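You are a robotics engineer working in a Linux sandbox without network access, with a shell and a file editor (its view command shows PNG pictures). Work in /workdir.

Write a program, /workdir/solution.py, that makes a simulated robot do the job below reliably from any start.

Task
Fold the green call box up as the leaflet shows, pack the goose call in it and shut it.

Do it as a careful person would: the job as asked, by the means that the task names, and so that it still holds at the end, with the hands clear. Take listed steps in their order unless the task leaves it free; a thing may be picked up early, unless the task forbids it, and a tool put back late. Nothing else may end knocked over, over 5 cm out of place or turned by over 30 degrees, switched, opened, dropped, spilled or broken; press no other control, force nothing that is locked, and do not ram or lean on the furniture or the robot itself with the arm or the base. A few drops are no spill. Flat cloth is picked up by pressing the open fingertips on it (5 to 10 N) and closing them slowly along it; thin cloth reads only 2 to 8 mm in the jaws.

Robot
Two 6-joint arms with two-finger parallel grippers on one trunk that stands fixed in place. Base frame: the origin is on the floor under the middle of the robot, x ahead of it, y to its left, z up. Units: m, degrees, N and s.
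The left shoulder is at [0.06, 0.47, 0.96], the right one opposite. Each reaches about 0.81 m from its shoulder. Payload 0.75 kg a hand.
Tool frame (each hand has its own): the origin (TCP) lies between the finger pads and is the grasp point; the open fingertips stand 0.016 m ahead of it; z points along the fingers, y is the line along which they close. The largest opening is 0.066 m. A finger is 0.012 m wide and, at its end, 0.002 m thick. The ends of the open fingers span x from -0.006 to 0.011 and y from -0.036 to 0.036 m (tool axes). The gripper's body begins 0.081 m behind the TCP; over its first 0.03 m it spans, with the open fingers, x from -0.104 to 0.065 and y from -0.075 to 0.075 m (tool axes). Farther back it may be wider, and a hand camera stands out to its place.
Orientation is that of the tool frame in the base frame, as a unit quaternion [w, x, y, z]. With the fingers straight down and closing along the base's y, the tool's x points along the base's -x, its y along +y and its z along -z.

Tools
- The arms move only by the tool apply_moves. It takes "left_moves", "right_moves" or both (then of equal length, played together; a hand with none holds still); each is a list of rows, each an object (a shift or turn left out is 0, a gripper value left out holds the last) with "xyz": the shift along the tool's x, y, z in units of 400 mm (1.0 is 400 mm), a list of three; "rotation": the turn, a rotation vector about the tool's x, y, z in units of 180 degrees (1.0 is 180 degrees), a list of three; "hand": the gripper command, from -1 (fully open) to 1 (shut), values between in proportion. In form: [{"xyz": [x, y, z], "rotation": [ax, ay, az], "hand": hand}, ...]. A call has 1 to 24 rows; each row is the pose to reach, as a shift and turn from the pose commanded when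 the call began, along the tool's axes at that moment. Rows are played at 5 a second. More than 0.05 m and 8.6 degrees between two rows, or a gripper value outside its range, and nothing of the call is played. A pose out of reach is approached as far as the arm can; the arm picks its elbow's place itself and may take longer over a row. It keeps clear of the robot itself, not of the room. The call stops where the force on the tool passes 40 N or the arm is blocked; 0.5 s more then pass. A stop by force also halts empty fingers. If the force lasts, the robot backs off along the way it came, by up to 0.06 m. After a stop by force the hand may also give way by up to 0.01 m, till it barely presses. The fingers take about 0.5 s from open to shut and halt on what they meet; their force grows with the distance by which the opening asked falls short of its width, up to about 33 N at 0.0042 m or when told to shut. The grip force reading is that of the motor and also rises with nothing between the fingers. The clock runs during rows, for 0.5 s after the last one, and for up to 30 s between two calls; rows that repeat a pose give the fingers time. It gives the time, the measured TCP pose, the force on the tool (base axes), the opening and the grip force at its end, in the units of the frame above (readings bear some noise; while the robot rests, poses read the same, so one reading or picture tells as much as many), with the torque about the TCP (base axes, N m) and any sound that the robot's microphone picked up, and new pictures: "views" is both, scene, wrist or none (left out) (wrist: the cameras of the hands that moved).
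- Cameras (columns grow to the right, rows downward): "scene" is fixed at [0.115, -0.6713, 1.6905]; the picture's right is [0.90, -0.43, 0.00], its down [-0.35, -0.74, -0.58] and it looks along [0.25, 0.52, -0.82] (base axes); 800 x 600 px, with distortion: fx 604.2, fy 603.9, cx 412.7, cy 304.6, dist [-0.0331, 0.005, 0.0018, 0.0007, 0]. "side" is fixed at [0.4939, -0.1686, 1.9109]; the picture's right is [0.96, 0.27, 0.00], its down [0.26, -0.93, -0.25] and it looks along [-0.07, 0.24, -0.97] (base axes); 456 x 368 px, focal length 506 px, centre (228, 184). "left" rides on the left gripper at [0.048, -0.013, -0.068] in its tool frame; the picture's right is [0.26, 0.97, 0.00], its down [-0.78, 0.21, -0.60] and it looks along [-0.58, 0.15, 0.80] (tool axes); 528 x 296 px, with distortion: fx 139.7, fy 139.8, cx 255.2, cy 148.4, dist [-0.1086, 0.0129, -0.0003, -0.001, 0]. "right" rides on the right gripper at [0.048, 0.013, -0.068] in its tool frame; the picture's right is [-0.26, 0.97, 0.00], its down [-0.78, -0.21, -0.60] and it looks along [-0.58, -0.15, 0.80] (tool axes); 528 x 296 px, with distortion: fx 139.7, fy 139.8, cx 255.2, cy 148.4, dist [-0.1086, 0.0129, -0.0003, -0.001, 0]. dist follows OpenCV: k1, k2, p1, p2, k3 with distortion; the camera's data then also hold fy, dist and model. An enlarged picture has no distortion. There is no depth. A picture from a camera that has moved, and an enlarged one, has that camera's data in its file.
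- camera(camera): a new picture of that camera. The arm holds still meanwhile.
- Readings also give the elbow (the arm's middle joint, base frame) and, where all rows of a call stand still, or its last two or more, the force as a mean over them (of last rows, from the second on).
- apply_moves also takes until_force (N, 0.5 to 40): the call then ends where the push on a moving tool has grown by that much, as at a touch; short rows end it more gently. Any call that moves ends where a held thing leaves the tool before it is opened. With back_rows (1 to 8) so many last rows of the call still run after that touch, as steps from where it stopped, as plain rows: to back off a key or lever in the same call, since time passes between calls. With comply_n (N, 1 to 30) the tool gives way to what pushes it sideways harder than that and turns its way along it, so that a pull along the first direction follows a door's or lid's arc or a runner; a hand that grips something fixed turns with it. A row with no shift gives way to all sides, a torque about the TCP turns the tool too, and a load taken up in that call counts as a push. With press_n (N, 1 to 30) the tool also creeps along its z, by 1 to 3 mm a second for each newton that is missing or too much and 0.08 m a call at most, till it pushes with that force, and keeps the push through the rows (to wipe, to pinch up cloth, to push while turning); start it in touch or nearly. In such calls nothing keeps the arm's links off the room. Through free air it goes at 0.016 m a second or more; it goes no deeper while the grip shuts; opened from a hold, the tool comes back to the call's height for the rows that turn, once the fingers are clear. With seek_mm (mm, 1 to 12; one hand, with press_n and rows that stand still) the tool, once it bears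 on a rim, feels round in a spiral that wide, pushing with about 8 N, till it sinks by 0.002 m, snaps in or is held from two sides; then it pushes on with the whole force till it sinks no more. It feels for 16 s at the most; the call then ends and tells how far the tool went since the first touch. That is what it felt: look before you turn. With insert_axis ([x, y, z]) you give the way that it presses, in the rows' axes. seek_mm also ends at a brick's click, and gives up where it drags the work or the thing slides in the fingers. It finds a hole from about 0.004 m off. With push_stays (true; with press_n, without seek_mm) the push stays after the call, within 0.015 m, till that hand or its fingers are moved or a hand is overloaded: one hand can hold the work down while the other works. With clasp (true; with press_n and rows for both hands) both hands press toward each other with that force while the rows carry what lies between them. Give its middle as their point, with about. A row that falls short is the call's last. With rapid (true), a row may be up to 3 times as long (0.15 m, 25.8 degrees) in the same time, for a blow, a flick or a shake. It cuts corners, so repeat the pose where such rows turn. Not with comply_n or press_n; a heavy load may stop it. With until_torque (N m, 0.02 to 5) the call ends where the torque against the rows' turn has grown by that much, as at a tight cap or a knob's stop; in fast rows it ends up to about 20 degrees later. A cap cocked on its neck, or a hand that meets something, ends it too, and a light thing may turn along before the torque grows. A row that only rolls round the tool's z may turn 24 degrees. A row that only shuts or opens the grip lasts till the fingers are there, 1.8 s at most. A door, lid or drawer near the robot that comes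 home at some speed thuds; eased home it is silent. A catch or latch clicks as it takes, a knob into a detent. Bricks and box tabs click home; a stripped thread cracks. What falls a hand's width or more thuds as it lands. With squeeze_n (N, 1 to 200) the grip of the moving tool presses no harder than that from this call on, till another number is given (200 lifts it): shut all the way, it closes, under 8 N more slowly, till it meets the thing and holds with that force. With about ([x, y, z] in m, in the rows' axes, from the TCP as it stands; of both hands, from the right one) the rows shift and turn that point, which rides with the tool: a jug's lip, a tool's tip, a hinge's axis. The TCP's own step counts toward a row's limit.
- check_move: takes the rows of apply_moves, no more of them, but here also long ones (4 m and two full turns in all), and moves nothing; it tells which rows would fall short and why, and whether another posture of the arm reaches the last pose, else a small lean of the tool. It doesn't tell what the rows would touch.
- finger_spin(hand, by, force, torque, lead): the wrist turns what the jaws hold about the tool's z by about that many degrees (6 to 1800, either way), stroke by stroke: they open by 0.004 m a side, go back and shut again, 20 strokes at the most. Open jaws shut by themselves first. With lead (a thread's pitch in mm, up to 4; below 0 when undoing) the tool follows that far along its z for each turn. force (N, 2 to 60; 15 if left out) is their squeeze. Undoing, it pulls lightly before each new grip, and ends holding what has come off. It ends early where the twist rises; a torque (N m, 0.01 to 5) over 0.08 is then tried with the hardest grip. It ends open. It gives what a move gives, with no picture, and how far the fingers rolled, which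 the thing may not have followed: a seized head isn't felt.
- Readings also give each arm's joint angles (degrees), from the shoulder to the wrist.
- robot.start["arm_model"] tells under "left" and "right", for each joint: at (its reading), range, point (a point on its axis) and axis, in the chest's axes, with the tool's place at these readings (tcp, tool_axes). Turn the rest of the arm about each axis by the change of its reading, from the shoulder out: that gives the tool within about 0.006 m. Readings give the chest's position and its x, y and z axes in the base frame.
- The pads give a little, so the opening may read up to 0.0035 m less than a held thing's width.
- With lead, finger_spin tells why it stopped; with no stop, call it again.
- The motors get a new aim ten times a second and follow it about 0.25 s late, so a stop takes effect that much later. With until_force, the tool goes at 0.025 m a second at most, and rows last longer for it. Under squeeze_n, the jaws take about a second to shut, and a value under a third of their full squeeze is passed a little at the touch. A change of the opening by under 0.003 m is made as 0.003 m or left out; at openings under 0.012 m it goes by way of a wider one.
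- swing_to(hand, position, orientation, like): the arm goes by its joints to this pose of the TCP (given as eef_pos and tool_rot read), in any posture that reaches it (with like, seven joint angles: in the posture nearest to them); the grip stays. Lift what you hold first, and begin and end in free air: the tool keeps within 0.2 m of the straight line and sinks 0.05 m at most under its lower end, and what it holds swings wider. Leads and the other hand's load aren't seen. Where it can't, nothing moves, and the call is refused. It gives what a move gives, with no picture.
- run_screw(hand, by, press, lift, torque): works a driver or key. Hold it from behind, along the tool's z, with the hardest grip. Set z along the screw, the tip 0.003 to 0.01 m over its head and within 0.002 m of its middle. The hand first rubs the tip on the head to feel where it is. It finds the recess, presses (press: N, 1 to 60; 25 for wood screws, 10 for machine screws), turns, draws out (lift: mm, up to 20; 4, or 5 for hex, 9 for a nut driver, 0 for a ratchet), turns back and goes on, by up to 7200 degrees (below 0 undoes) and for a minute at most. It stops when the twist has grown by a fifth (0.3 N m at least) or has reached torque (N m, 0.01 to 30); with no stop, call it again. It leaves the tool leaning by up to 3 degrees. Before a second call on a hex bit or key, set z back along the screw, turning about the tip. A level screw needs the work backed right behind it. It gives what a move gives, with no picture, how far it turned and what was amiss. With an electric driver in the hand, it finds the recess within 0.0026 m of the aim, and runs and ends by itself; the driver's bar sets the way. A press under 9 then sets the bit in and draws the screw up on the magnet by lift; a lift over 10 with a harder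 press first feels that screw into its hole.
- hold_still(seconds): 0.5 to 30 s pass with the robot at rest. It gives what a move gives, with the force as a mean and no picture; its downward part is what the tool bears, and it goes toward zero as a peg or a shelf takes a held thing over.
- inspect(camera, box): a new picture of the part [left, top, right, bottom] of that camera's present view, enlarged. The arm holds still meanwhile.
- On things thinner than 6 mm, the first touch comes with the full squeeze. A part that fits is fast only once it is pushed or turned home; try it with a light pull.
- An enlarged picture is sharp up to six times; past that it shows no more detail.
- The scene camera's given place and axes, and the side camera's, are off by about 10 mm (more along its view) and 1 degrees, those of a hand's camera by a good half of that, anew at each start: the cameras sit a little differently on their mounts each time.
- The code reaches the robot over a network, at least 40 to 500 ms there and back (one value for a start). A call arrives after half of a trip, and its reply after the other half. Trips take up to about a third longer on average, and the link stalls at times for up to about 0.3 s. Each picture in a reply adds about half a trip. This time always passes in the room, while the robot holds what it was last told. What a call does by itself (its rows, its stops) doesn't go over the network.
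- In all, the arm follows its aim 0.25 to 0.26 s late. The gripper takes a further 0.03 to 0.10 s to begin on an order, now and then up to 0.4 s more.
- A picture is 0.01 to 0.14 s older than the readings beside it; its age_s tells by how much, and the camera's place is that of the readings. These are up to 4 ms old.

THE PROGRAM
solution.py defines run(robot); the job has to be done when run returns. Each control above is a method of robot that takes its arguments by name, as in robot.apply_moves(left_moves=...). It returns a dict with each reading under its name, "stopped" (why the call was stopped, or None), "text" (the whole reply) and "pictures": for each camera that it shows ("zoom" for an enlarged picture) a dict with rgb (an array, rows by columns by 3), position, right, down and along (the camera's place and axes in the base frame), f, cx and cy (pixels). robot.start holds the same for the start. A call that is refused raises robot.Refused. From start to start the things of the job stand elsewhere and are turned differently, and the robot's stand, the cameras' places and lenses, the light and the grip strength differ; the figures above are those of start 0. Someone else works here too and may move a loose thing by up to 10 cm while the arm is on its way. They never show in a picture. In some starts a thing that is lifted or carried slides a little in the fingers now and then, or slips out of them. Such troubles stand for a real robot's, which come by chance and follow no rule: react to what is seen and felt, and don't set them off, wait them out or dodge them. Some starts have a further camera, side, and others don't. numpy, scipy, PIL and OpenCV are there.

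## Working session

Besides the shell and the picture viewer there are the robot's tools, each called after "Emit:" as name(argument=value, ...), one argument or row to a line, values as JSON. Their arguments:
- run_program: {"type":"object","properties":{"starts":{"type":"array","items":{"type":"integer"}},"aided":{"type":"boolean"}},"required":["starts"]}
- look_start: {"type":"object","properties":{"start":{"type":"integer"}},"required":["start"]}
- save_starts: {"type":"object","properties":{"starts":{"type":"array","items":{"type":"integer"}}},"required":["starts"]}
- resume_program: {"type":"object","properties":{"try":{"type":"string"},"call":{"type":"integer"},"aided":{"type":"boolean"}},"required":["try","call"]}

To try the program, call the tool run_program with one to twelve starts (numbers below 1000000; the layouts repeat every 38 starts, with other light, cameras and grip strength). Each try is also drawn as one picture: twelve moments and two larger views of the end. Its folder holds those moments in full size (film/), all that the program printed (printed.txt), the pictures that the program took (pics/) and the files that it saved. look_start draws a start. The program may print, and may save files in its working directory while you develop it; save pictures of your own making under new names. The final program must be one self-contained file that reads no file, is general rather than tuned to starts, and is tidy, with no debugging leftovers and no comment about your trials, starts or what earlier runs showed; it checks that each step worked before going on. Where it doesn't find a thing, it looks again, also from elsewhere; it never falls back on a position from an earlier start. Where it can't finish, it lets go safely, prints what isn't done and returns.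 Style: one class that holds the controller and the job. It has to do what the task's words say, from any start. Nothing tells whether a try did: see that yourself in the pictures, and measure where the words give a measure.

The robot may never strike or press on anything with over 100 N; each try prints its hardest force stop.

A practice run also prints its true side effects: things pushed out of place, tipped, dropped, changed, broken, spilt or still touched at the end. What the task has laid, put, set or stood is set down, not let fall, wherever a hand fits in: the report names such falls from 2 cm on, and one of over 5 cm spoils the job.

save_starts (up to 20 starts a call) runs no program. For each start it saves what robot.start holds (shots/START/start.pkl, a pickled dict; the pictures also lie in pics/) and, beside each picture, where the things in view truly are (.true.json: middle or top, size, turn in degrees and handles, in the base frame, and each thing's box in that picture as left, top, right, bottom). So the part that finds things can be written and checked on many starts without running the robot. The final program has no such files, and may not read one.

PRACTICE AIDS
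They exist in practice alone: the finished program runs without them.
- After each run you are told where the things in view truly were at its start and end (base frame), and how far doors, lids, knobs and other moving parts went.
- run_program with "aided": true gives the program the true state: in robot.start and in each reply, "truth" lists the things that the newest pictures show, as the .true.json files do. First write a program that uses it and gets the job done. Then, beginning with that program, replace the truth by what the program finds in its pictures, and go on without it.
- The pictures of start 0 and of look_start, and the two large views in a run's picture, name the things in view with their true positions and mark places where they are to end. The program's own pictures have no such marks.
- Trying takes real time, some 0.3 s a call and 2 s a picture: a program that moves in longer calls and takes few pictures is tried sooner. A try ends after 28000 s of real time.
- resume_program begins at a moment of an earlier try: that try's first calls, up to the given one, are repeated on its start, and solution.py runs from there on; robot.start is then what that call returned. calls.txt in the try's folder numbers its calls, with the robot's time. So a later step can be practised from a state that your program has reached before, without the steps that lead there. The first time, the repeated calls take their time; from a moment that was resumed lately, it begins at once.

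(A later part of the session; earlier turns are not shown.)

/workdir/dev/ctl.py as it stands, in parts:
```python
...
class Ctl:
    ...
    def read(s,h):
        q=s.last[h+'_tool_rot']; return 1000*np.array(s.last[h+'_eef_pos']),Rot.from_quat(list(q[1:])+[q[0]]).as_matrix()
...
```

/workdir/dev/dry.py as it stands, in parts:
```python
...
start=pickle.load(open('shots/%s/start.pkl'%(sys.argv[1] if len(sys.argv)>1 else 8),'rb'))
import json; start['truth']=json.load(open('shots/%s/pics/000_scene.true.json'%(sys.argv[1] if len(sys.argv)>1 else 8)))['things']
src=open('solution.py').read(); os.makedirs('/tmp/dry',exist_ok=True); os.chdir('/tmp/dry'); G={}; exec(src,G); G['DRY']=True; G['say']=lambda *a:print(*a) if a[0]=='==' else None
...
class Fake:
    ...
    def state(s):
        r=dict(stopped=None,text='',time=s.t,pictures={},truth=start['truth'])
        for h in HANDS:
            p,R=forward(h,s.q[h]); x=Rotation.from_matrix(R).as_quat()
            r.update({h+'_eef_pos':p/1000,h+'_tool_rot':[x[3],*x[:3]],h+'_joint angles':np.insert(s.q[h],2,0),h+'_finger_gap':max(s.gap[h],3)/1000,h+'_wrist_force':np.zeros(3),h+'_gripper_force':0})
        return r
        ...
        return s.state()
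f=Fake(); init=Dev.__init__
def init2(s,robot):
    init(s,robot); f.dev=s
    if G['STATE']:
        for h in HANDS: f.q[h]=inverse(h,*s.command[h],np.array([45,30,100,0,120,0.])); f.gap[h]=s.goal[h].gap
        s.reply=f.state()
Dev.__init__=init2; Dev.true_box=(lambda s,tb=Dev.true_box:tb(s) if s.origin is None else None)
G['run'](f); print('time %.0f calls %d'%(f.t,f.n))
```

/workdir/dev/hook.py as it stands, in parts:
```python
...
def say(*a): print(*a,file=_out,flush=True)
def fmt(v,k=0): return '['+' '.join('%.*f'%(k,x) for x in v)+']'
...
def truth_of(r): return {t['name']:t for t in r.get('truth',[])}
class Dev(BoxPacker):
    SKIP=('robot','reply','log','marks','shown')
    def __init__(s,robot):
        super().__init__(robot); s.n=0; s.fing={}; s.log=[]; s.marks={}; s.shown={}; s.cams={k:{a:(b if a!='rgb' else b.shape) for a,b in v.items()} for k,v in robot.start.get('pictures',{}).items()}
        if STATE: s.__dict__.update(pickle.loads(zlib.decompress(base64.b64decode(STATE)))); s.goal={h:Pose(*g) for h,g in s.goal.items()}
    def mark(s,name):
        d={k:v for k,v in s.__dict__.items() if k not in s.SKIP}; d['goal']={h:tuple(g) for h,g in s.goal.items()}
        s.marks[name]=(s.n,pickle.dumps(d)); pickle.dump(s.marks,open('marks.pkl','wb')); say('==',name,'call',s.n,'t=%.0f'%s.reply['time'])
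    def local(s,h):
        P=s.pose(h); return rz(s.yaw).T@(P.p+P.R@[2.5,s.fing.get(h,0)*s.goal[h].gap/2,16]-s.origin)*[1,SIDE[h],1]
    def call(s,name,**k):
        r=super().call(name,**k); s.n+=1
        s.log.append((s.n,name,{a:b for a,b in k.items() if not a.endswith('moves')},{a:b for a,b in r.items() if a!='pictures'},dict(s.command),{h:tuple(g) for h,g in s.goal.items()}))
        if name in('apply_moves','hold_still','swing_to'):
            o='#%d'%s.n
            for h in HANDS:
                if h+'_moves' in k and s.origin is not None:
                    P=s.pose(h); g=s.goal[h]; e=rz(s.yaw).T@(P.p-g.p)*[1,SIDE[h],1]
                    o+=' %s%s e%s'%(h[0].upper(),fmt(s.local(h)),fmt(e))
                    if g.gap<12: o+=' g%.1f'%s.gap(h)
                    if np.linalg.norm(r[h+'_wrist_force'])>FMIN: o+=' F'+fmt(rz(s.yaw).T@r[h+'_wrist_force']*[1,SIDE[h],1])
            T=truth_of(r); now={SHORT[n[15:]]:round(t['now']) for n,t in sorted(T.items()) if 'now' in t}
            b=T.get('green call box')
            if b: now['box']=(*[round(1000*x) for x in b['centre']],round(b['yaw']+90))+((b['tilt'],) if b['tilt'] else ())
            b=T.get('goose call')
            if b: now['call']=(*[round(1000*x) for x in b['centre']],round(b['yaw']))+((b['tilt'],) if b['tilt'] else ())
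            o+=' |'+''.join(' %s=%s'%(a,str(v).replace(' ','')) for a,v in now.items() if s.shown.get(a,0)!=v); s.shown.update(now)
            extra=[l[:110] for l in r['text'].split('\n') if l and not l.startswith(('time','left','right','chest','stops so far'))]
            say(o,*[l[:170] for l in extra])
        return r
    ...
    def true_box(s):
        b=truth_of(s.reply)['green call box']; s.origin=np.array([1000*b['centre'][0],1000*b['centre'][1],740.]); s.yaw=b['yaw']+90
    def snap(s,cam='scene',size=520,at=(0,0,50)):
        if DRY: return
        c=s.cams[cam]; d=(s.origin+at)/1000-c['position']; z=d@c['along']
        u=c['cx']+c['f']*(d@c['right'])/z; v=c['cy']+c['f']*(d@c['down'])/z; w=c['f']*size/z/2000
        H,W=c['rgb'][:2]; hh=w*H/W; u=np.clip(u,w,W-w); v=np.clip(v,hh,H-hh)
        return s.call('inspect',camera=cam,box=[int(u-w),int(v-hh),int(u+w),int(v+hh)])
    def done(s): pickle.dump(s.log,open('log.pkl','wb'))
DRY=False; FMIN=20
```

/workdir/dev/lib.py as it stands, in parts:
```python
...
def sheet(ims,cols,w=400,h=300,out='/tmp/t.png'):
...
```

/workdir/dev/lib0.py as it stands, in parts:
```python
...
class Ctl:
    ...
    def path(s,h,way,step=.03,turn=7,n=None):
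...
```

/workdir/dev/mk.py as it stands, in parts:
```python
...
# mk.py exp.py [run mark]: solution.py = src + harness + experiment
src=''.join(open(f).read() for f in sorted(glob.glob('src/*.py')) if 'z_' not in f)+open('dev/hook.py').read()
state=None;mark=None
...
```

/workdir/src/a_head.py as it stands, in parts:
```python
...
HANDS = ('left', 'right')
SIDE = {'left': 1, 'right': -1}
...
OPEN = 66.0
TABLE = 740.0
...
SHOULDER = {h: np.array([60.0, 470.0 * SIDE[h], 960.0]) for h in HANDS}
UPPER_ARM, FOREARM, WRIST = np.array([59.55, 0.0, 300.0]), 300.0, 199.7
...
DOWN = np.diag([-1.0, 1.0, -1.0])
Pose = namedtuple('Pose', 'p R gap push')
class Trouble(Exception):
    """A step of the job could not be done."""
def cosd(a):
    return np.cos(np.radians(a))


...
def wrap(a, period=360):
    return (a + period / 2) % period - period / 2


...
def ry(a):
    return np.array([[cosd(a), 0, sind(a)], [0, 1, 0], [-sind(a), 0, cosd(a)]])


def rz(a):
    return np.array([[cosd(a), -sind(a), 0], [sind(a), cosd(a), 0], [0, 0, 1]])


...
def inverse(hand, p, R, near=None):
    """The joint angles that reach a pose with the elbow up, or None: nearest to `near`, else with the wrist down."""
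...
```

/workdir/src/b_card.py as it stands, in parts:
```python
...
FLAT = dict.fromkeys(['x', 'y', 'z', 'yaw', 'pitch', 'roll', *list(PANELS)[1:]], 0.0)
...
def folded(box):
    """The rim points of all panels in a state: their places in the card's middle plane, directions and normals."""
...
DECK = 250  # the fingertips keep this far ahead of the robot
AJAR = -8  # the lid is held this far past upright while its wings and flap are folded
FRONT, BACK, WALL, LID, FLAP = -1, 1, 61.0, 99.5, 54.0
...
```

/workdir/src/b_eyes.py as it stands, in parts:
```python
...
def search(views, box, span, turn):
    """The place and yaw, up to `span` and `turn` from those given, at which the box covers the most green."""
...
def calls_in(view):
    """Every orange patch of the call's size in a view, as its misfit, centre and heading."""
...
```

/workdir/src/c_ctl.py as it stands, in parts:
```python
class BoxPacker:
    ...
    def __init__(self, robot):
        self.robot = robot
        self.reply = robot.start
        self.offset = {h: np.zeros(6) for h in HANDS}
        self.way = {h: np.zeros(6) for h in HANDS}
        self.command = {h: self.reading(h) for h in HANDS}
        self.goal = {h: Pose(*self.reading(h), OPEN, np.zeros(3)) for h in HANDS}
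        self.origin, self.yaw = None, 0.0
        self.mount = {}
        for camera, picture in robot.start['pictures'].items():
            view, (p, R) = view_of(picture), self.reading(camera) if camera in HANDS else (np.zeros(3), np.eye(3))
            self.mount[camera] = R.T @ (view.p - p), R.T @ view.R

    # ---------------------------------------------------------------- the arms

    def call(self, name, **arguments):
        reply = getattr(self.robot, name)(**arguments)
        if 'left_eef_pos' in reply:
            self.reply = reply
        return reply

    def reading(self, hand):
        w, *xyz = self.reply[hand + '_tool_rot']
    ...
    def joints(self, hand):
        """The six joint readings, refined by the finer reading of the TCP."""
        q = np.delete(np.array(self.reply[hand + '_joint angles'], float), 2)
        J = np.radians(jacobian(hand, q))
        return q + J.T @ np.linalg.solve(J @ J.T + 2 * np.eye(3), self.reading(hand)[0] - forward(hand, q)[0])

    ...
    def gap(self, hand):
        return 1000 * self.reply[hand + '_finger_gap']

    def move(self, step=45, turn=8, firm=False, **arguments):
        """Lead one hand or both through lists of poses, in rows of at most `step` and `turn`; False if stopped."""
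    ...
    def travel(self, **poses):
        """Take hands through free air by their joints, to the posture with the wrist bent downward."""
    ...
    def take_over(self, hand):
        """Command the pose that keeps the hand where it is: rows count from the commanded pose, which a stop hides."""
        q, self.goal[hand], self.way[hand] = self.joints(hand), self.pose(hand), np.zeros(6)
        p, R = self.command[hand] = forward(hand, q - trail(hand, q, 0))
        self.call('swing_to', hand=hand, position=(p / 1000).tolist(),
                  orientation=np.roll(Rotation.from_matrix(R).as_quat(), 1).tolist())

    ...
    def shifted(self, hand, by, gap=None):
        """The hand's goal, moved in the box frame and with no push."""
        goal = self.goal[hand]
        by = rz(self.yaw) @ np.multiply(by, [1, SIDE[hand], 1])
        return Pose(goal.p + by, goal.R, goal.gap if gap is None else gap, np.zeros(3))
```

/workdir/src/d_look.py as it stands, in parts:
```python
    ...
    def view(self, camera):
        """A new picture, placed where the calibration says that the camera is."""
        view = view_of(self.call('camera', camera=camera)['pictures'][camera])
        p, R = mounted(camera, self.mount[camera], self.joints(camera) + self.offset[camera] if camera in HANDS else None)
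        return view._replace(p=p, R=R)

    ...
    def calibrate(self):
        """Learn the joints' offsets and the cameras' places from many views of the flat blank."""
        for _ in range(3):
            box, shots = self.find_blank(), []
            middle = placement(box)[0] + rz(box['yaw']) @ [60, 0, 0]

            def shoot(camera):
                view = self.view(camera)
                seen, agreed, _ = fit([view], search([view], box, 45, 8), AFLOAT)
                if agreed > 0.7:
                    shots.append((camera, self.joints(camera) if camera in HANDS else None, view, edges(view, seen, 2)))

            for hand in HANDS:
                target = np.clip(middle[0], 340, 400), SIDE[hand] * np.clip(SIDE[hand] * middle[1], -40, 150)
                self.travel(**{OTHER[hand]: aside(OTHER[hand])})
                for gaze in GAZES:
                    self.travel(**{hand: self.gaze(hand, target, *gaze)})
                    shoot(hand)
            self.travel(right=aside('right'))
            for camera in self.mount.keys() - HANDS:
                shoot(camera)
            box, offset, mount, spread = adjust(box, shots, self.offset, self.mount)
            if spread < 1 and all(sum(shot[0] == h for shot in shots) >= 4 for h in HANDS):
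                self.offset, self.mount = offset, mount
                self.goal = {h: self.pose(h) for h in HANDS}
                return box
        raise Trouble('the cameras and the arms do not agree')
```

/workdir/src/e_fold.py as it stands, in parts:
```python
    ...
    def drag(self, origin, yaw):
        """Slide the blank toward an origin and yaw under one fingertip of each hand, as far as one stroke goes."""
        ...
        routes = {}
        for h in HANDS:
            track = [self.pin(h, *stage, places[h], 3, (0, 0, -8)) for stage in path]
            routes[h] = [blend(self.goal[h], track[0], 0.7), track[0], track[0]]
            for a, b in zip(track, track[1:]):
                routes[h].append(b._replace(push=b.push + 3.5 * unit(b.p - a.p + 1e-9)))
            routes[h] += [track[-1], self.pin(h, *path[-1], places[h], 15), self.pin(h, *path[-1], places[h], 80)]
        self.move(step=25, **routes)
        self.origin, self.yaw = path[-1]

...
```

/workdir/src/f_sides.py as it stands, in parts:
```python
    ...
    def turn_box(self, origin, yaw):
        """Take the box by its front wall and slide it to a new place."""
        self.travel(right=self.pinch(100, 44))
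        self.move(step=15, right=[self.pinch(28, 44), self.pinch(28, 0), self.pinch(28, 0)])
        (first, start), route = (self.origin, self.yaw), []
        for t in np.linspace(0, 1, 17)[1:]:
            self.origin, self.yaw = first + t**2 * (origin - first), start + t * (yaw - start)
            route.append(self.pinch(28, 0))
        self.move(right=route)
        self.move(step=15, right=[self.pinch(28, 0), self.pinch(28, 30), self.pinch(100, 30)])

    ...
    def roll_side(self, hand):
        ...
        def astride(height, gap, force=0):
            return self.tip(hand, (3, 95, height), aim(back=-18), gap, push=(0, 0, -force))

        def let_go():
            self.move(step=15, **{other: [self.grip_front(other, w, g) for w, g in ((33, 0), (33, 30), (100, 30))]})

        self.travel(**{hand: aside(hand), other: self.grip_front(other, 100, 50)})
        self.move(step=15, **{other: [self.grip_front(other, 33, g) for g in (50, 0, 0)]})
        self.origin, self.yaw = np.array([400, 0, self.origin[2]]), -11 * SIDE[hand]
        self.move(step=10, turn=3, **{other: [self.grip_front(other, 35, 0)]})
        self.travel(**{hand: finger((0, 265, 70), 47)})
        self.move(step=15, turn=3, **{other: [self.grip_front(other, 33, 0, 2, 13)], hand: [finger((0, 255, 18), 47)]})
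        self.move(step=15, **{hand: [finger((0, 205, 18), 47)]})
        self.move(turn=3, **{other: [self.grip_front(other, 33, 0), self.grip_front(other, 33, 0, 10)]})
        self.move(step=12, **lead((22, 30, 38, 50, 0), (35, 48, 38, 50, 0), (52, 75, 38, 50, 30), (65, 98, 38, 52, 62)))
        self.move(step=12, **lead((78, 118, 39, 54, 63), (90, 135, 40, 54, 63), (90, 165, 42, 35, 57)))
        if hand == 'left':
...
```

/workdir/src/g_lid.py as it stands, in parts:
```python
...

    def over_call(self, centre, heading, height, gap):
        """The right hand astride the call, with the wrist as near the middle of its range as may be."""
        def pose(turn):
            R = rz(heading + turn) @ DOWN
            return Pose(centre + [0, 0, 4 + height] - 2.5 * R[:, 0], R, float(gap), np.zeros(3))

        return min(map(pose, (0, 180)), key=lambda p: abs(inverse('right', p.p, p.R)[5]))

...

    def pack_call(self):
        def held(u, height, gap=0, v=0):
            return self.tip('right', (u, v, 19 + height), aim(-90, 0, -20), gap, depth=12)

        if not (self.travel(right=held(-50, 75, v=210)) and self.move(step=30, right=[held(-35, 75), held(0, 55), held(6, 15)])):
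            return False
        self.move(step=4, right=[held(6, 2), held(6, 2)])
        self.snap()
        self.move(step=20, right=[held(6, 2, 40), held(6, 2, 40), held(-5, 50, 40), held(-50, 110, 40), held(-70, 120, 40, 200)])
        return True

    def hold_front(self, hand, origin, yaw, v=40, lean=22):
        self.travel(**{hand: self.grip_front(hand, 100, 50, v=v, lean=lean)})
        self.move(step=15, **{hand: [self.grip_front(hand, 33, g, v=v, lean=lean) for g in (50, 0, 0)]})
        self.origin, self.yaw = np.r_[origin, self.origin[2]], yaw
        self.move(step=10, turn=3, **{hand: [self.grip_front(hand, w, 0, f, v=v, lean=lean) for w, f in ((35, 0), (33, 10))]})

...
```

```bash
cd /workdir && python3 - <<'E'
import re
def sub(f,a,b,n=1):
    s=open(f).read(); assert a in s,(f,a); open(f,'w').write(s.replace(a,b) if n==0 else s.replace(a,b,n))
sub('src/c_ctl.py',"        self.origin, self.yaw = None, 0.0\n","        self.box = {**FLAT, 'x': 350, 'y': 60, 'z': TABLE}\n")
sub('src/c_ctl.py',"    # ---------------------------------------------------------------- the arms\n",'''    @property
    def origin(self):
        return np.array([self.box['x'], self.box['y'], TABLE])

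    @property
    def yaw(self):
        return self.box['yaw']

    def expect(self, place, yaw):
        self.box.update(x=place[0], y=place[1], yaw=yaw)

    # ---------------------------------------------------------------- the arms
''')
sub('src/e_fold.py',"self.origin, self.yaw = path[-1]","self.expect(*path[-1])")
sub('src/f_sides.py',"self.origin, self.yaw = first + t**2 * (origin - first), start + t * (yaw - start)","self.expect(first + t**2 * (origin - first), start + t * (yaw - start))")
sub('src/f_sides.py',"self.origin, self.yaw = np.array([400, 0, self.origin[2]]), -11 * SIDE[hand]","self.expect((400, 0), -11 * SIDE[hand])")
sub('src/g_lid.py',"self.origin, self.yaw = np.r_[origin, self.origin[2]], yaw","self.expect(origin, yaw)")
sub('src/d_look.py',"""                self.offset, self.mount = offset, mount
                self.goal = {h: self.pose(h) for h in HANDS}
                return box
""","""                self.box, self.offset, self.mount = {**box, 'z': TABLE}, offset, mount
                self.goal = {h: self.pose(h) for h in HANDS}
                return
""")
s=open('src/g_lid.py').read()
a=s.index("    def over_call("); b=s.index("    def pack_call(")
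s=s[:a]+'''    def find_call(self, near=None):
        """The call's centre and heading: looked for close by if its place is about known, else over the whole table."""
        gazes = [((430, -220), 0, 12, -10, 270), ((430, -80), 0, 25, -15, 270), ((480, -200), 90, 0, -25, 300),
                 ((380, 60), 0, 40, 0, 270), ((380, -330), 0, -10, -10, 270)]
        for gaze in ([] if near is None else [(near, 0, 15, -15, 190)]) + gazes:
            pose = self.gaze('right', *gaze)
            if inverse('right', pose.p, pose.R) is not None:
                self.travel(right=pose)
                misfit, *call = min(calls_in(self.view('right')), default=[99], key=lambda found: found[0])
                if misfit < 22:
                    return call
        raise Trouble('the goose call is not to be seen')

    def over_call(self, centre, heading, lean, height, gap):
        """The right hand astride the call, leaning along it."""
        R = rz(heading) @ ry(lean) @ DOWN
        return Pose(centre + [0, 0, 4 + height] - 2.5 * R[:, 0], R, float(gap), np.zeros(3))

    def grasp_for(self, *places):
        """How to turn and lean the hand so that it can hold the call at each of these centres and headings."""
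        def cost(turn, lean):
            poses = [self.over_call(centre, heading + turn, lean, w, 0) for centre, heading in places for w in (0, 90)]
            if max(np.linalg.norm(pose.p - WRIST * pose.R[:, 2] - SHOULDER['right']) for pose in poses) > 590:
                return np.inf
            rolls = np.array([inverse('right', pose.p, pose.R)[5] for pose in poses])
            return 10 * abs(lean) + np.abs(rolls).max() if np.ptp(rolls) < 190 and np.abs(rolls).max() < 165 else np.inf

        best = min(((turn, lean) for turn in (0, 180) for lean in range(-40, 41, 8)), key=lambda grasp: cost(*grasp))
        return best if cost(*best) < np.inf else None

    def take_call(self, centre, heading, lean):
        """Check from just above that the call still lies there, and grip it; its place if that worked."""
        for _ in range(3):
            hover = self.over_call(centre, heading, lean, 90, OPEN)
            self.travel(right=hover._replace(p=hover.p + 25 * hover.R[:, 0] * [1, 1, 0]))
            found = [call for misfit, *call in calls_in(self.view('right')) if misfit < 30]
            seen, seen_heading = min(found, default=(np.zeros(3), 0), key=lambda call: np.linalg.norm(call[0] - centre))
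            moved, turned = np.linalg.norm(seen - centre), wrap(seen_heading - heading, 180)
            if moved > 40 or abs(turned) > 20:
                return None
            centre, heading = seen, heading + turned
            if moved < 12:
                break
        self.move(step=15, right=[self.over_call(centre, heading, lean, *stage) for stage in
                                  ((50, OPEN), (0, OPEN), (0, OPEN), (0, 0), (0, 0))])
        return (centre, heading) if 22 < self.gap('right') < 38 else None

    def release_call(self):
        self.move(step=20, right=[self.shifted('right', (0, 0, w), OPEN) for w in (0, 0, 90)])

    def park_call(self):
        """Lay the call aside, where neither the card nor the hands will come."""
        centre = None
        for _ in range(6):
            centre, heading = self.find_call(centre)
            if centre[0] - 66 * abs(cosd(heading)) > 545:
                return
            for turn in sorted(wrap(np.array([90, -90]) - heading), key=abs):
                grasp = self.grasp_for((centre, heading), (PARK, heading + turn))
                if grasp:
                    break
            else:
                raise Trouble('the goose call is out of reach')
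            heading, lean = heading + grasp[0], grasp[1]
            held = self.take_call(centre, heading, lean)
            if held:
                middle = np.r_[min(500, (centre[0] + PARK[0]) / 2), (centre[1:] + PARK[1:]) / 2]
                route = [(*held, 14), (middle, heading + turn / 2, 14), (PARK, heading + turn, 14)]
                if self.move(step=30, right=[self.over_call(p, a, lean, w, 0) for p, a, w in route]):
                    self.move(step=5, right=[self.over_call(PARK, heading + turn, lean, 0, 0)] * 2)
                centre = self.pose('right').p
            self.release_call()
        raise Trouble('the goose call could not be laid aside')

'''+s[b:]
open('src/g_lid.py','w').write(s)
sub('src/b_card.py',"AJAR = -8","PARK = np.array([580, -265, TABLE + 16])  # where the call waits\nAJAR = -8")
s=open('src/d_look.py').read()
s+='''
    def survey(self):
        """Pictures from all cameras, with both hands held off to the sides and aimed at the box."""
        points = folded(self.box)[0]
        middle = (points.min(axis=0) + points.max(axis=0)) / 2
        target = np.clip(middle[:2], (330, -60), (430, 160))
        self.travel(**{h: self.gaze(h, target + (0, 25 * SIDE[h]), 0, 45, -5, 300) for h in HANDS})
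        return [self.view(camera) for camera in self.mount]

    def look_flat(self):
        views = self.survey()
        box, agreed, _ = fit(views, search(views, self.box, 130, 40), dict(x=10, y=10, yaw=3))
        if agreed < 0.6:
            raise Trouble('the blank is lost from sight')
        self.box = box
'''
open('src/d_look.py','w').write(s)

s=open('dev/hook.py').read()
s=s.replace("SKIP=('robot','reply','log','marks','shown')","SKIP=('robot','reply','log','marks','shown','pics')")
s=s.replace("s.n=0;","s.n=0; s.pics=[]; s.T={};")
s=s.replace("        if name in('apply_moves'","""        s.T.update(truth_of(r))
        if name=='camera' and not DRY: s.pics.append(dict(n=s.n,camera=k['camera'],picture=r['pictures'][k['camera']],q={h:s.joints(h) for h in HANDS},offset=dict(s.offset),mount=dict(s.mount),box=dict(s.box),truth=dict(s.T),after=list(s.marks)[-1:] ))
        if name in('apply_moves'""")
s=s.replace("if h+'_moves' in k and s.origin is not None:","if h+'_moves' in k:")
s=s.replace("b=truth_of(s.reply)['green call box']; s.origin=np.array([1000*b['centre'][0],1000*b['centre'][1],740.]); s.yaw=b['yaw']+90",
 "b=s.T['green call box']; s.expect(1000*np.array(b['centre']),b['yaw']+90); s.box.update({n[15:].replace('wall top','top').replace(' wall','').replace('lid wing','wing').replace('tuck ',''):t['now'] for n,t in s.T.items() if 'now' in t})")
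s=s.replace("pickle.dump(s.log,open('log.pkl','wb'))","pickle.dump(s.log,open('log.pkl','wb')); pickle.dump(s.pics,open('pics.pkl','wb'))")
s=s.replace("    def snap(","""    def off(s):
        b=s.T.get('green call box')
        if b and not DRY: say('  seen-true',fmt([s.box['x']-1000*b['centre'][0],s.box['y']-1000*b['centre'][1],wrap(s.yaw-b['yaw']-90)],1))
    def snap(""")
open('dev/hook.py','w').write(s)
E
cat > dev/s7.py <<'E'
def run(robot):
    global FMIN; FMIN=14
    c=Dev(robot)
    def cal():
        c.calibrate(); say('offset',*[fmt(c.offset[h],2) for h in HANDS]); c.off()
    def turn():
        for i in range(6):
            c.look_flat(); c.off()
            if abs(c.yaw-95)<6 and np.hypot(c.box['x']-335,c.box['y']-50)<25: break
            c.drag(np.array([335,50,740.]),95)
    try:
        for h in HANDS: c.take_over(h)
        cal(); c.mark('cal')
        c.park_call(); c.mark('parked')
        turn(); c.mark('turned')
        cal(); c.mark('cal2')
    finally: c.done()
E
python3 - <<'E'
s=open('/workdir/dev/dry.py').read()
a=s.index("f=Fake();")
s=s[:a]+'''f=Fake(); init=Dev.__init__
def init2(s,robot):
    init(s,robot); f.dev=s
    if G['STATE']:
        for h in HANDS: f.q[h]=inverse(h,*s.command[h],np.array([45,30,100,0,120,0.])); f.gap[h]=s.goal[h].gap
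        s.reply=f.state()
    else: s.T=G['truth_of'](start); tb(s); s.callat=[np.array(s.T['goose call']['centre'])*1000,s.T['goose call']['yaw']]
tb=Dev.true_box; Dev.__init__=init2; Dev.true_box=lambda s:None
Dev.view=lambda s,c:None
G['search']=lambda v,b,*a:dict(f.dev.box); G['fit']=lambda v,b,l,*a,**k:(b,1,dict.fromkeys(l,0)); G['edges']=lambda *a:None; G['adjust']=lambda b,sh,o,m:(b,o,m,0); G['settle']=lambda v,b,l:b
G['calls_in']=lambda v:[(0,*getattr(f.dev,'callat',(G['PARK'],90)))]
rc=Dev.release_call
def rel(s): s.callat=(G['PARK'],90); rc(s)
Dev.release_call=rel
gp=Dev.gap; Dev.gap=lambda s,h:31 if sys._getframe(1).f_code.co_name=='take_call' else gp(s,h)
G['run'](f); print('time %.0f calls %d'%(f.t,f.n))
'''
s=s.replace("start['truth']=json.load(open('shots/%s/pics/000_scene.true.json'%(sys.argv[1] if len(sys.argv)>1 else 8)))['things']","start['truth']=[t for c in start['pictures'] for t in json.load(open('shots/%s/pics/000_%s.true.json'%(sys.argv[1] if len(sys.argv)>1 else 8,c)))['things']]")
open('/workdir/dev/dry.py','w').write(s)
E
python3 dev/mk.py s7.py && for n in 8 0 36 23; do echo -- $n; python3 dev/dry.py $n; done
```

```text
-- 8
== cal call 22 t=47
== parked call 29 t=62
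  #32 {'right deck': 13}
== turned call 35 t=77
== cal2 call 55 t=123
time 123 calls 55
-- 0
== cal call 22 t=47
== parked call 29 t=62
== turned call 35 t=76
== cal2 call 55 t=123
time 123 calls 55
-- 36
== cal call 22 t=47
  #24 {'right limit j1': 4}
  #25 {'right jump': -20}
== parked call 29 t=63
== turned call 39 t=87
== cal2 call 59 t=134
time 134 calls 59
-- 23
== cal call 22 t=48
== parked call 29 t=65
  #32 {'left deck': 12}
== turned call 40 t=90
== cal2 call 60 t=137
time 137 calls 60
```

Emit:
run_program(
  starts=[0,8,19,36],
  aided=true,
)

```text
start 0: the program ran to its end; ended at 171 s after 119 calls; force stops 0; side effects: none; picture: runs/047_start0/film.png
truly, at the start (base frame, m): green call box middle [0.377, 0.205, 0.741], turned -53.0 degrees; goose call middle [0.513, -0.082, 0.756], turned -123.0 degrees; green call box inside top [0.38, 0.208, 0.743], turned -53.0 degrees; green call box left back ear middle [0.371, 0.348, 0.741], turned to 0.0 degrees (shut 90.0, open 0.0); green call box left outer wall middle [0.3, 0.309, 0.741], turned to -0.0 degrees (shut 90.0, open 0.0); green call box left wall top middle [0.28, 0.336, 0.741], turned to -0.0 degrees (shut 90.0, open 0.0); green call box back wall middle [0.443, 0.254, 0.741], turned to -0.0 degrees (shut 90.0, open 0.0); green call box left inner wall middle [0.26, 0.363, 0.741], turned to -0.0 degrees (shut 90.0, open 0.0); green call box left lid wing middle [0.442, 0.39, 0.741], turned to 0.0 degrees (shut 90.0, open 0.0); green call box left front ear middle [0.242, 0.252, 0.741], turned to -0.0 degrees (shut 90.0, open 0.0); green call box lid middle [0.507, 0.302, 0.741], turned to -0.0 degrees (shut 90.0, open 0.0); green call box front wall middle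 [0.311, 0.157, 0.741], turned to 0.0 degrees (shut 90.0, open 0.0); green call box right back ear middle [0.512, 0.159, 0.741], turned to 0.0 degrees (shut 90.0, open 0.0); green call box tuck flap middle [0.569, 0.348, 0.741], turned to -0.0 degrees (shut 90.0, open 0.0); green call box right outer wall middle [0.454, 0.102, 0.741], turned to -0.0 degrees (shut 90.0, open 0.0); green call box right lid wing middle [0.572, 0.215, 0.741], turned to 0.0 degrees (shut 90.0, open 0.0)
truly, at the end (base frame, m): green call box middle [0.334, 0.049, 0.742], turned 4.0 degrees; goose call middle [0.583, -0.267, 0.756], turned -90.0 degrees; green call box inside top [0.334, 0.053, 0.743], turned 4.0 degrees; green call box tuck flap middle [0.316, 0.287, 0.741], turned to -0.0 degrees (shut 90.0, open 0.0); green call box lid middle [0.321, 0.211, 0.742], turned to -0.0 degrees (shut 90.0, open 0.0); green call box right lid wing middle [0.43, 0.219, 0.742], turned to 0.3 degrees (shut 90.0, open 0.0); green call box left lid wing middle [0.213, 0.202, 0.742], turned to 0.1 degrees (shut 90.0, open 0.0); green call box back wall middle [0.328, 0.131, 0.742], turned to 0.0 degrees (shut 90.0, open 0.0); green call box right back ear middle [0.445, 0.138, 0.742], turned to 0.1 degrees (shut 90.0, open 0.0); green call box left back ear middle [0.211, 0.12, 0.742], turned to 0.1 degrees (shut 90.0, open 0.0); green call box front wall middle [0.34, -0.033, 0.742], turned to -0.0 degrees (shut 90.0, open 0.0); green call box right outer wall middle [0.463, 0.059, 0.742], turned to 0.0 degrees (shut 90.0, open 0.0); green call box left front ear middle [0.223, -0.041, 0.742], turned to 0.1 degrees (shut 90.0, open 0.0); green call box right wall top middle [0.496, 0.061, 0.742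], turned to 0.0 degrees (shut 90.0, open 0.0); green call box left outer wall middle [0.205, 0.039, 0.742], turned to 0.0 degrees (shut 90.0, open 0.0); green call box right inner wall middle [0.529, 0.064, 0.742], turned to 0.0 degrees (shut 90.0, open 0.0)
truly, parts that move: green call box left back ear turns from 90 (shut) to 0 (open) degrees: 0 at the start, 0 to 0.1 on the way, 0.1 at the end; green call box left outer wall turns from 90 (shut) to 0 (open) degrees: -0 at the start, -0 to -0 on the way, 0 at the end; green call box left wall top turns from 90 (shut) to 0 (open) degrees: -0 at the start, -0 to -0 on the way, 0 at the end; green call box back wall turns from 90 (shut) to 0 (open) degrees: -0 at the start, -0 to -0 on the way, 0 at the end; green call box left inner wall turns from 90 (shut) to 0 (open) degrees: -0 at the start, -0 to -0 on the way, 0 at the end; green call box left lid wing turns from 90 (shut) to 0 (open) degrees: 0 at the start, 0 to 0.1 on the way, 0.1 at the end; green call box left front ear turns from 90 (shut) to 0 (open) degrees: -0 at the start, -0 to 0.1 on the way, 0.1 at the end; green call box lid turns from 90 (shut) to 0 (open) degrees: -0 at the start, -0 to -0 on the way, -0 at the end

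start 8: the program ran to its end; ended at 181 s after 121 calls; force stops 1, the hardest at 40 N; side effects: none; picture: runs/047_start8/film.png
truly, at the start (base frame, m): green call box middle [0.348, 0.035, 0.741], turned -90.0 degrees; goose call middle [0.434, -0.28, 0.756], turned -23.0 degrees; green call box inside top [0.352, 0.035, 0.743], turned -90.0 degrees; green call box left outer wall middle [0.348, 0.164, 0.741], turned to -0.0 degrees (shut 90.0, open 0.0); green call box left front ear middle [0.267, 0.153, 0.741], turned to -0.0 degrees (shut 90.0, open 0.0); green call box left wall top middle [0.348, 0.198, 0.741], turned to -0.0 degrees (shut 90.0, open 0.0); green call box left back ear middle [0.428, 0.152, 0.741], turned to 0.0 degrees (shut 90.0, open 0.0); green call box front wall middle [0.266, 0.035, 0.741], turned to 0.0 degrees (shut 90.0, open 0.0); green call box left inner wall middle [0.348, 0.231, 0.741], turned to -0.0 degrees (shut 90.0, open 0.0); green call box right inner wall middle [0.347, -0.161, 0.741], turned to -0.0 degrees (shut 90.0, open 0.0); green call box right wall top middle [0.347, -0.128, 0.741], turned to -0.0 degrees (shut 90.0, open 0.0); green call box back wall middle [0.43, 0.035, 0.741], turned to -0.0 degrees (shut 90.0, open 0.0); green call box right outer wall middle [0.347, -0.094, 0.741], turned to -0.0 degrees (shut 90.0, open 0.0); green call box right front ear middle [0.267, -0.082, 0.741], turned to -0.0 degrees (shut 90.0, open 0.0); green call box left lid wing middle [0.51, 0.144, 0.741], turned to 0.0 degrees (shut 90.0, open 0.0); green call box right back ear middle [0.428, -0.083, 0.741], turned to 0.0 degrees (shut 90.0, open 0.0)
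truly, at the end (base frame, m): green call box middle [0.341, 0.058, 0.741], turned 2.0 degrees; goose call middle [0.579, -0.261, 0.756], turned -90.0 degrees; green call box inside top [0.341, 0.062, 0.743], turned 2.0 degrees; green call box tuck flap middle [0.334, 0.298, 0.741], turned to 0.0 degrees (shut 90.0, open 0.0); green call box lid middle [0.336, 0.221, 0.742], turned to -0.0 degrees (shut 90.0, open 0.0); green call box right lid wing middle [0.445, 0.224, 0.742], turned to 0.2 degrees (shut 90.0, open 0.0); green call box left lid wing middle [0.227, 0.218, 0.742], turned to 0.0 degrees (shut 90.0, open 0.0); green call box back wall middle [0.338, 0.141, 0.741], turned to 0.0 degrees (shut 90.0, open 0.0); green call box right back ear middle [0.456, 0.142, 0.742], turned to 0.2 degrees (shut 90.0, open 0.0); green call box left back ear middle [0.221, 0.135, 0.742], turned to 0.1 degrees (shut 90.0, open 0.0); green call box right outer wall middle [0.47, 0.062, 0.742], turned to 0.1 degrees (shut 90.0, open 0.0); green call box left outer wall middle [0.212, 0.055, 0.742], turned to 0.0 degrees (shut 90.0, open 0.0); green call box front wall middle [0.343, -0.023, 0.742], turned to 0.0 degrees (shut 90.0, open 0.0); green call box right wall top middle [0.504, 0.063, 0.742], turned to -0.0 degrees (shut 90.0, open 0.0); green call box left wall top middle [0.178, 0.054, 0.742], turned to -0.0 degrees (shut 90.0, open 0.0); green call box left front ear middle [0.226, -0.026, 0.742], turned to 0.3 degrees (shut 90.0, open 0.0)
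truly, parts that move: green call box left outer wall turns from 90 (shut) to 0 (open) degrees: -0 at the start, -0 to -0 on the way, 0 at the end; green call box left front ear turns from 90 (shut) to 0 (open) degrees: -0 at the start, -0 to 0.3 on the way, 0.3 at the end; green call box left wall top turns from 90 (shut) to 0 (open) degrees: -0 at the start, -0 to -0 on the way, -0 at the end; green call box left back ear turns from 90 (shut) to 0 (open) degrees: 0 at the start, 0 to 0.1 on the way, 0.1 at the end; green call box front wall turns from 90 (shut) to 0 (open) degrees: 0 at the start, 0 to 0 on the way, 0 at the end; green call box left inner wall turns from 90 (shut) to 0 (open) degrees: -0 at the start, -0 to -0 on the way, 0 at the end; green call box right inner wall turns from 90 (shut) to 0 (open) degrees: -0 at the start, -0 to -0 on the way, 0 at the end; green call box right wall top turns from 90 (shut) to 0 (open) degrees: -0 at the start, -0 to -0 on the way, -0 at the end

start 19: the program ran to its end; ended at 152 s after 119 calls; force stops 0; side effects: none; picture: runs/047_start19/film.png
truly, at the start (base frame, m): green call box middle [0.374, 0.097, 0.741], turned -122.0 degrees; goose call middle [0.503, -0.171, 0.756], turned 124.0 degrees; green call box inside top [0.377, 0.095, 0.743], turned -122.0 degrees; green call box right inner wall middle [0.27, -0.07, 0.741], turned to -0.0 degrees (shut 90.0, open 0.0); green call box right wall top middle [0.288, -0.042, 0.741], turned to -0.0 degrees (shut 90.0, open 0.0); green call box right back ear middle [0.38, -0.046, 0.741], turned to 0.0 degrees (shut 90.0, open 0.0); green call box right outer wall middle [0.305, -0.013, 0.741], turned to -0.0 degrees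 (shut 90.0, open 0.0); green call box right lid wing middle [0.454, -0.082, 0.741], turned to 0.0 degrees (shut 90.0, open 0.0); green call box left front ear middle [0.367, 0.239, 0.741], turned to -0.0 degrees (shut 90.0, open 0.0); green call box left outer wall middle [0.442, 0.206, 0.741], turned to -0.0 degrees (shut 90.0, open 0.0); green call box front wall middle [0.304, 0.14, 0.741], turned to 0.0 degrees (shut 90.0, open 0.0); green call box left wall top middle [0.46, 0.235, 0.741], turned to -0.0 degrees (shut 90.0, open 0.0); green call box left inner wall middle [0.477, 0.263, 0.741], turned to -0.0 degrees (shut 90.0, open 0.0); green call box right front ear middle [0.243, 0.039, 0.741], turned to -0.0 degrees (shut 90.0, open 0.0); green call box left back ear middle [0.504, 0.154, 0.741], turned to 0.0 degrees (shut 90.0, open 0.0); green call box back wall middle [0.443, 0.053, 0.741], turned to -0.0 degrees (shut 90.0, open 0.0)
truly, at the end (base frame, m): green call box middle [0.341, 0.063, 0.742], turned -1.0 degrees; goose call middle [0.58, -0.28, 0.756], turned 90.0 degrees; green call box inside top [0.341, 0.067, 0.743], turned -1.0 degrees; green call box tuck flap middle [0.345, 0.302, 0.742], turned to 0.0 degrees (shut 90.0, open 0.0); green call box lid middle [0.343, 0.225, 0.741], turned to -0.0 degrees (shut 90.0, open 0.0); green call box left lid wing middle [0.234, 0.227, 0.742], turned to 0.0 degrees (shut 90.0, open 0.0); green call box right lid wing middle [0.453, 0.223, 0.742], turned to 0.3 degrees (shut 90.0, open 0.0); green call box back wall middle [0.342, 0.145, 0.742], turned to -0.0 degrees (shut 90.0, open 0.0); green call box left back ear middle [0.225, 0.145, 0.742], turned to 0.7 degrees (shut 90.0, open 0.0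); green call box right back ear middle [0.46, 0.141, 0.742], turned to 0.4 degrees (shut 90.0, open 0.0); green call box left outer wall middle [0.212, 0.064, 0.741], turned to -0.0 degrees (shut 90.0, open 0.0); green call box right outer wall middle [0.47, 0.061, 0.742], turned to 0.0 degrees (shut 90.0, open 0.0); green call box left wall top middle [0.178, 0.065, 0.741], turned to 0.0 degrees (shut 90.0, open 0.0); green call box right wall top middle [0.504, 0.06, 0.742], turned to 0.6 degrees (shut 90.0, open 0.0); green call box front wall middle [0.34, -0.019, 0.741], turned to 0.0 degrees (shut 90.0, open 0.0); green call box left inner wall middle [0.145, 0.065, 0.742], turned to 0.0 degrees (shut 90.0, open 0.0)
truly, parts that move: green call box right inner wall turns from 90 (shut) to 0 (open) degrees: -0 at the start, -0 to -0 on the way, -0 at the end; green call box right wall top turns from 90 (shut) to 0 (open) degrees: -0 at the start, -0 to 0.7 on the way, 0.6 at the end; green call box right back ear turns from 90 (shut) to 0 (open) degrees: 0 at the start, 0 to 0.4 on the way, 0.4 at the end; green call box right outer wall turns from 90 (shut) to 0 (open) degrees: -0 at the start, -0 to -0 on the way, 0 at the end; green call box right lid wing turns from 90 (shut) to 0 (open) degrees: 0 at the start, 0 to 0.3 on the way, 0.3 at the end; green call box left front ear turns from 90 (shut) to 0 (open) degrees: -0 at the start, -0 to 0.1 on the way, 0.1 at the end; green call box left outer wall turns from 90 (shut) to 0 (open) degrees: -0 at the start, -0 to -0 on the way, -0 at the end; green call box front wall turns from 90 (shut) to 0 (open) degrees: 0 at the start, 0 to 0.2 on the way, 0 at the end

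start 36: the program crashed; ended at 18 s after 17 calls; force stops 0; side effects: none; picture: runs/047_start36/film.png
truly, at the start (base frame, m): green call box middle [0.306, 0.215, 0.741], turned -85.0 degrees; goose call middle [0.458, 0.012, 0.756], turned 174.0 degrees; green call box inside top [0.31, 0.215, 0.743], turned -85.0 degrees; green call box right inner wall middle [0.324, 0.02, 0.741], turned to -0.0 degrees (shut 90.0, open 0.0); green call box right wall top middle [0.321, 0.053, 0.741], turned to -0.0 degrees (shut 90.0, open 0.0); green call box right outer wall middle [0.318, 0.086, 0.741], turned to -0.0 degrees (shut 90.0, open 0.0); green call box right front ear middle [0.236, 0.091, 0.741], turned to -0.0 degrees (shut 90.0, open 0.0); green call box right back ear middle [0.397, 0.105, 0.741], turned to 0.0 degrees (shut 90.0, open 0.0); green call box left back ear middle [0.376, 0.339, 0.741], turned to 0.0 degrees (shut 90.0, open 0.0); green call box front wall middle [0.225, 0.208, 0.741], turned to 0.0 degrees (shut 90.0, open 0.0); green call box right lid wing middle [0.478, 0.121, 0.741], turned to 0.0 degrees (shut 90.0, open 0.0); green call box left outer wall middle [0.295, 0.343, 0.741], turned to -0.0 degrees (shut 90.0, open 0.0); green call box left wall top middle [0.292, 0.377, 0.741], turned to -0.0 degrees (shut 90.0, open 0.0); green call box left inner wall middle [0.289, 0.41, 0.741], turned to -0.0 degrees (shut 90.0, open 0.0); green call box left lid wing middle [0.458, 0.338, 0.741], turned to 0.0 degrees (shut 90.0, open 0.0); green call box back wall middle [0.388, 0.222, 0.741], turned to -0.0 degrees (shut 90.0, open 0.0)
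truly, at the end (base frame, m): green call box middle [0.306, 0.215, 0.741], turned -85.0 degrees; goose call middle [0.458, 0.012, 0.756], turned 174.0 degrees; green call box inside top [0.31, 0.215, 0.743], turned -85.0 degrees; green call box left back ear middle [0.376, 0.339, 0.741], turned to 0.0 degrees (shut 90.0, open 0.0); green call box left lid wing middle [0.458, 0.338, 0.741], turned to 0.0 degrees (shut 90.0, open 0.0); green call box left outer wall middle [0.295, 0.343, 0.741], turned to -0.0 degrees (shut 90.0, open 0.0); green call box left wall top middle [0.292, 0.377, 0.741], turned to -0.0 degrees (shut 90.0, open 0.0); green call box left inner wall middle [0.289, 0.41, 0.741], turned to -0.0 degrees (shut 90.0, open 0.0); green call box back wall middle [0.388, 0.222, 0.741], turned to -0.0 degrees (shut 90.0, open 0.0); green call box lid middle [0.468, 0.229, 0.741], turned to -0.0 degrees (shut 90.0, open 0.0); green call box left front ear middle [0.216, 0.325, 0.741], turned to -0.0 degrees (shut 90.0, open 0.0); green call box tuck flap middle [0.544, 0.236, 0.741], turned to -0.0 degrees (shut 90.0, open 0.0); green call box front wall middle [0.225, 0.208, 0.741], turned to 0.0 degrees (shut 90.0, open 0.0); green call box right lid wing middle [0.478, 0.121, 0.741], turned to 0.0 degrees (shut 90.0, open 0.0); green call box right back ear middle [0.397, 0.105, 0.741], turned to 0.0 degrees (shut 90.0, open 0.0); green call box right inner wall middle [0.324, 0.02, 0.741], turned to -0.0 degrees (shut 90.0, open 0.0)
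truly, parts that move: green call box right inner wall turns from 90 (shut) to 0 (open) degrees: -0 at the start, -0 to -0 on the way, -0 at the end; green call box right wall top turns from 90 (shut) to 0 (open) degrees: -0 at the start, -0 to -0 on the way, -0 at the end; green call box right outer wall turns from 90 (shut) to 0 (open) degrees: -0 at the start, -0 to -0 on the way, -0 at the end; green call box right front ear turns from 90 (shut) to 0 (open) degrees: -0 at the start, -0 to -0 on the way, -0 at the end; green call box right back ear turns from 90 (shut) to 0 (open) degrees: 0 at the start, 0 to 0 on the way, 0 at the end; green call box left back ear turns from 90 (shut) to 0 (open) degrees: 0 at the start, 0 to 0 on the way, 0 at the end; green call box front wall turns from 90 (shut) to 0 (open) degrees: 0 at the start, 0 to 0 on the way, 0 at the end; green call box right lid wing turns from 90 (shut) to 0 (open) degrees: 0 at the start, 0 to 0 on the way, 0 at the end
Traceback (most recent call last):
  File "solution.py", line 1193, in run
    cal(); c.mark('cal')
    ~~~^^
  File "solution.py", line 1185, in cal
    c.calibrate(); say('offset',*[fmt(c.offset[h],2) for h in HANDS]); c.off()
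    ~~~~~~~~~~~^^
  File "solution.py", line 653, in calibrate
    box, shots = self.find_blank(), []
                 ~~~~~~~~~~~~~~~^^
  File "solution.py", line 648, in find_blank
    raise Trouble('the flat blank is not to be seen')
<run_path>.Trouble: the flat blank is not to be seen
```

```bash
cd /workdir && for d in runs/047_*; do echo $d; grep -v '^#[0-9]* [LR]\[[^|]*|$' $d/out.txt | sed 's/ [A-Z][a-z]*=0//g' | grep -E 'offset|seen|==|call=|box=|stop' | cut -c1-170; done; cat > /tmp/v1.py <<'E'
exec(open('/workdir/dev/lib.py').read())
P=pickle.load(open(sys.argv[1]+'/pics.pkl','rb'))
a,b=map(int,sys.argv[2:4])
sheet([np.asarray(p['picture']['rgb'])[...,::-1] for p in P[a:b]],4,400,260)
E
python3 /tmp/v1.py runs/047_start36 0 12
```

```text
runs/047_start0
#1 | box=(377,205,741,37) call=(513,-82,756,-123)
offset [-0.34 -0.00 -0.10 1.58 -0.97 0.28] [-0.05 0.09 -0.18 -0.21 -0.31 0.80]
  seen-true [2.2 0.7 -0.7]
== cal call 44 t=60
#49 R[-58 311 2] e[-3 1 -3] g30.7 | call=(513,-81,756,-123,2)
#50 R[-115 501 15] e[1 4 -3] g30.7 F[-19 -6 2] | call=(581,-268,770,-90,3)
#51 R[-111 501 7] e[4 4 3] g30.7 | call=(584,-266,762,-89,2)
#52 R[-115 500 96] e[1 3 2] | call=(583,-267,756,-90)
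== parked call 54 t=79
  seen-true [1.8 0.8 -0.7]
#62 L[-37 126 4] e[5 -1 1] g0.0 R[-69 233 5] e[2 6 2] g0.0 | box=(338,69,742,89)
#63 L[-42 129 78] e[0 2 -2] g0.0 R[-71 224 82] e[-1 -4 2] g0.0 | box=(337,69,741,89)
  seen-true [1.5 1.5 -0.2]
#71 L[211 78 4] e[0 1 1] g0.0 R[-91 119 5] e[-3 2 2] g0.0 F[11 12 2] | box=(335,49,741,95)
#72 L[213 79 80] e[2 3 0] g0.0 R[-87 117 84] e[1 0 4] g0.0 | box=(334,49,742,94)
  seen-true [1.3 0.7 0.2]
== turned call 77 t=110
offset [-0.42 -0.18 -0.02 1.60 -0.98 0.37] [-0.12 0.16 -0.22 -0.21 -0.37 0.61]
  seen-true [2.5 -0.7 0.4]
== cal2 call 119 t=170
runs/047_start19
#1 | box=(374,97,741,-32) call=(503,-171,756,124)
offset [-0.11 0.10 0.23 -1.13 0.91 -1.63] [-1.01 -0.25 0.35 3.85 -0.39 -3.39]
  seen-true [-2.5 3.5 0.4]
== cal call 44 t=51
#49 R[245 158 2] e[-0 0 -2] g31.0 | call=(502,-172,756,125,1)
#50 R[371 205 17] e[2 3 -1] g31.0 F[-11 14 2] | call=(581,-280,770,90,1)
#51 R[372 205 3] e[2 3 -1] g31.0 | call=(581,-280,756,90,1)
#52 R[373 202 96] e[3 1 2] | call=(580,-280,756,90)
== parked call 54 t=72
  seen-true [-3.0 3.8 0.5]
#62 L[-144 97 37] e[1 1 1] g0.0 R[128 3 38] e[3 -0 1] g0.0 | Lbe=1 Rt=1 box=(353,95,742,51)
  seen-true [-2.3 4.2 0.6]
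#71 L[95 180 3] e[3 -0 -0] g0.0 R[-30 155 3] e[-0 0 0] g0.0 F[4 2 18] | box=(342,63,742,89)
#72 L[94 180 80] e[1 -1 0] g0.0 R[-26 151 82] e[4 -3 2] g0.0 | box=(341,63,742,89)
  seen-true [-1.9 3.8 0.4]
== turned call 77 t=99
offset [-0.02 -0.33 0.54 -1.07 0.86 -1.40] [-0.95 -0.28 0.34 3.88 -0.29 -3.50]
  seen-true [-3.0 2.4 0.5]
== cal2 call 119 t=151
runs/047_start36
#1 | box=(306,215,741,5) call=(458,12,756,174)
runs/047_start8
#1 | box=(348,35,741,0) call=(434,-280,756,-23)
offset [1.28 -0.04 -0.07 -2.48 -0.04 0.11] [0.74 -0.40 0.21 -1.31 -0.18 -2.36]
  seen-true [-3.6 -0.5 -0.3]
== cal call 44 t=62
#49 R[95 318 3] e[0 1 -1] g29.8 | call=(433,-282,757,-24,6)
#50 R[237 299 16] e[-0 1 -2] g29.8 F[-17 6 2] | call=(580,-261,769,-90,6)
#51 R[237 299 3] e[-0 1 -1] g29.8 | call=(580,-261,757,-90,6)
#52 R[233 298 4] e[-4 0 -90] | call=(579,-261,756,-90) stopped in row 1 (right hand): the force on the tool passed its limit at 40 N (the readings are from after the
== parked call 56 t=83
  seen-true [-3.2 -0.2 -0.3]
#64 L[-71 253 2] e[6 5 -1] g0.0 R[117 54 7] e[4 -0 4] g0.0 F[-10 13 18] | box=(351,73,742,82)
#65 L[-77 250 79] e[-0 1 -1] g0.0 R[115 54 82] e[3 0 2] g0.0 | box=(349,71,742,82)
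  seen-true [-2.4 0.2 -0.3]
#73 L[200 105 5] e[2 -4 2] g0.0 R[-74 122 7] e[1 3 4] g0.0 F[7 6 18] | box=(342,59,742,92)
#74 L[199 110 79] e[0 0 -1] g0.0 R[-72 120 82] e[2 1 2] g0.0 | box=(341,58,741,92)
  seen-true [-3.4 -0.0 -0.6]
== turned call 79 t=116
offset [0.97 -0.07 -0.02 -2.68 -0.09 0.04] [0.67 0.13 -0.33 -1.38 -0.14 -2.32]
  seen-true [-1.4 1.3 -0.4]
== cal2 call 121 t=180
```

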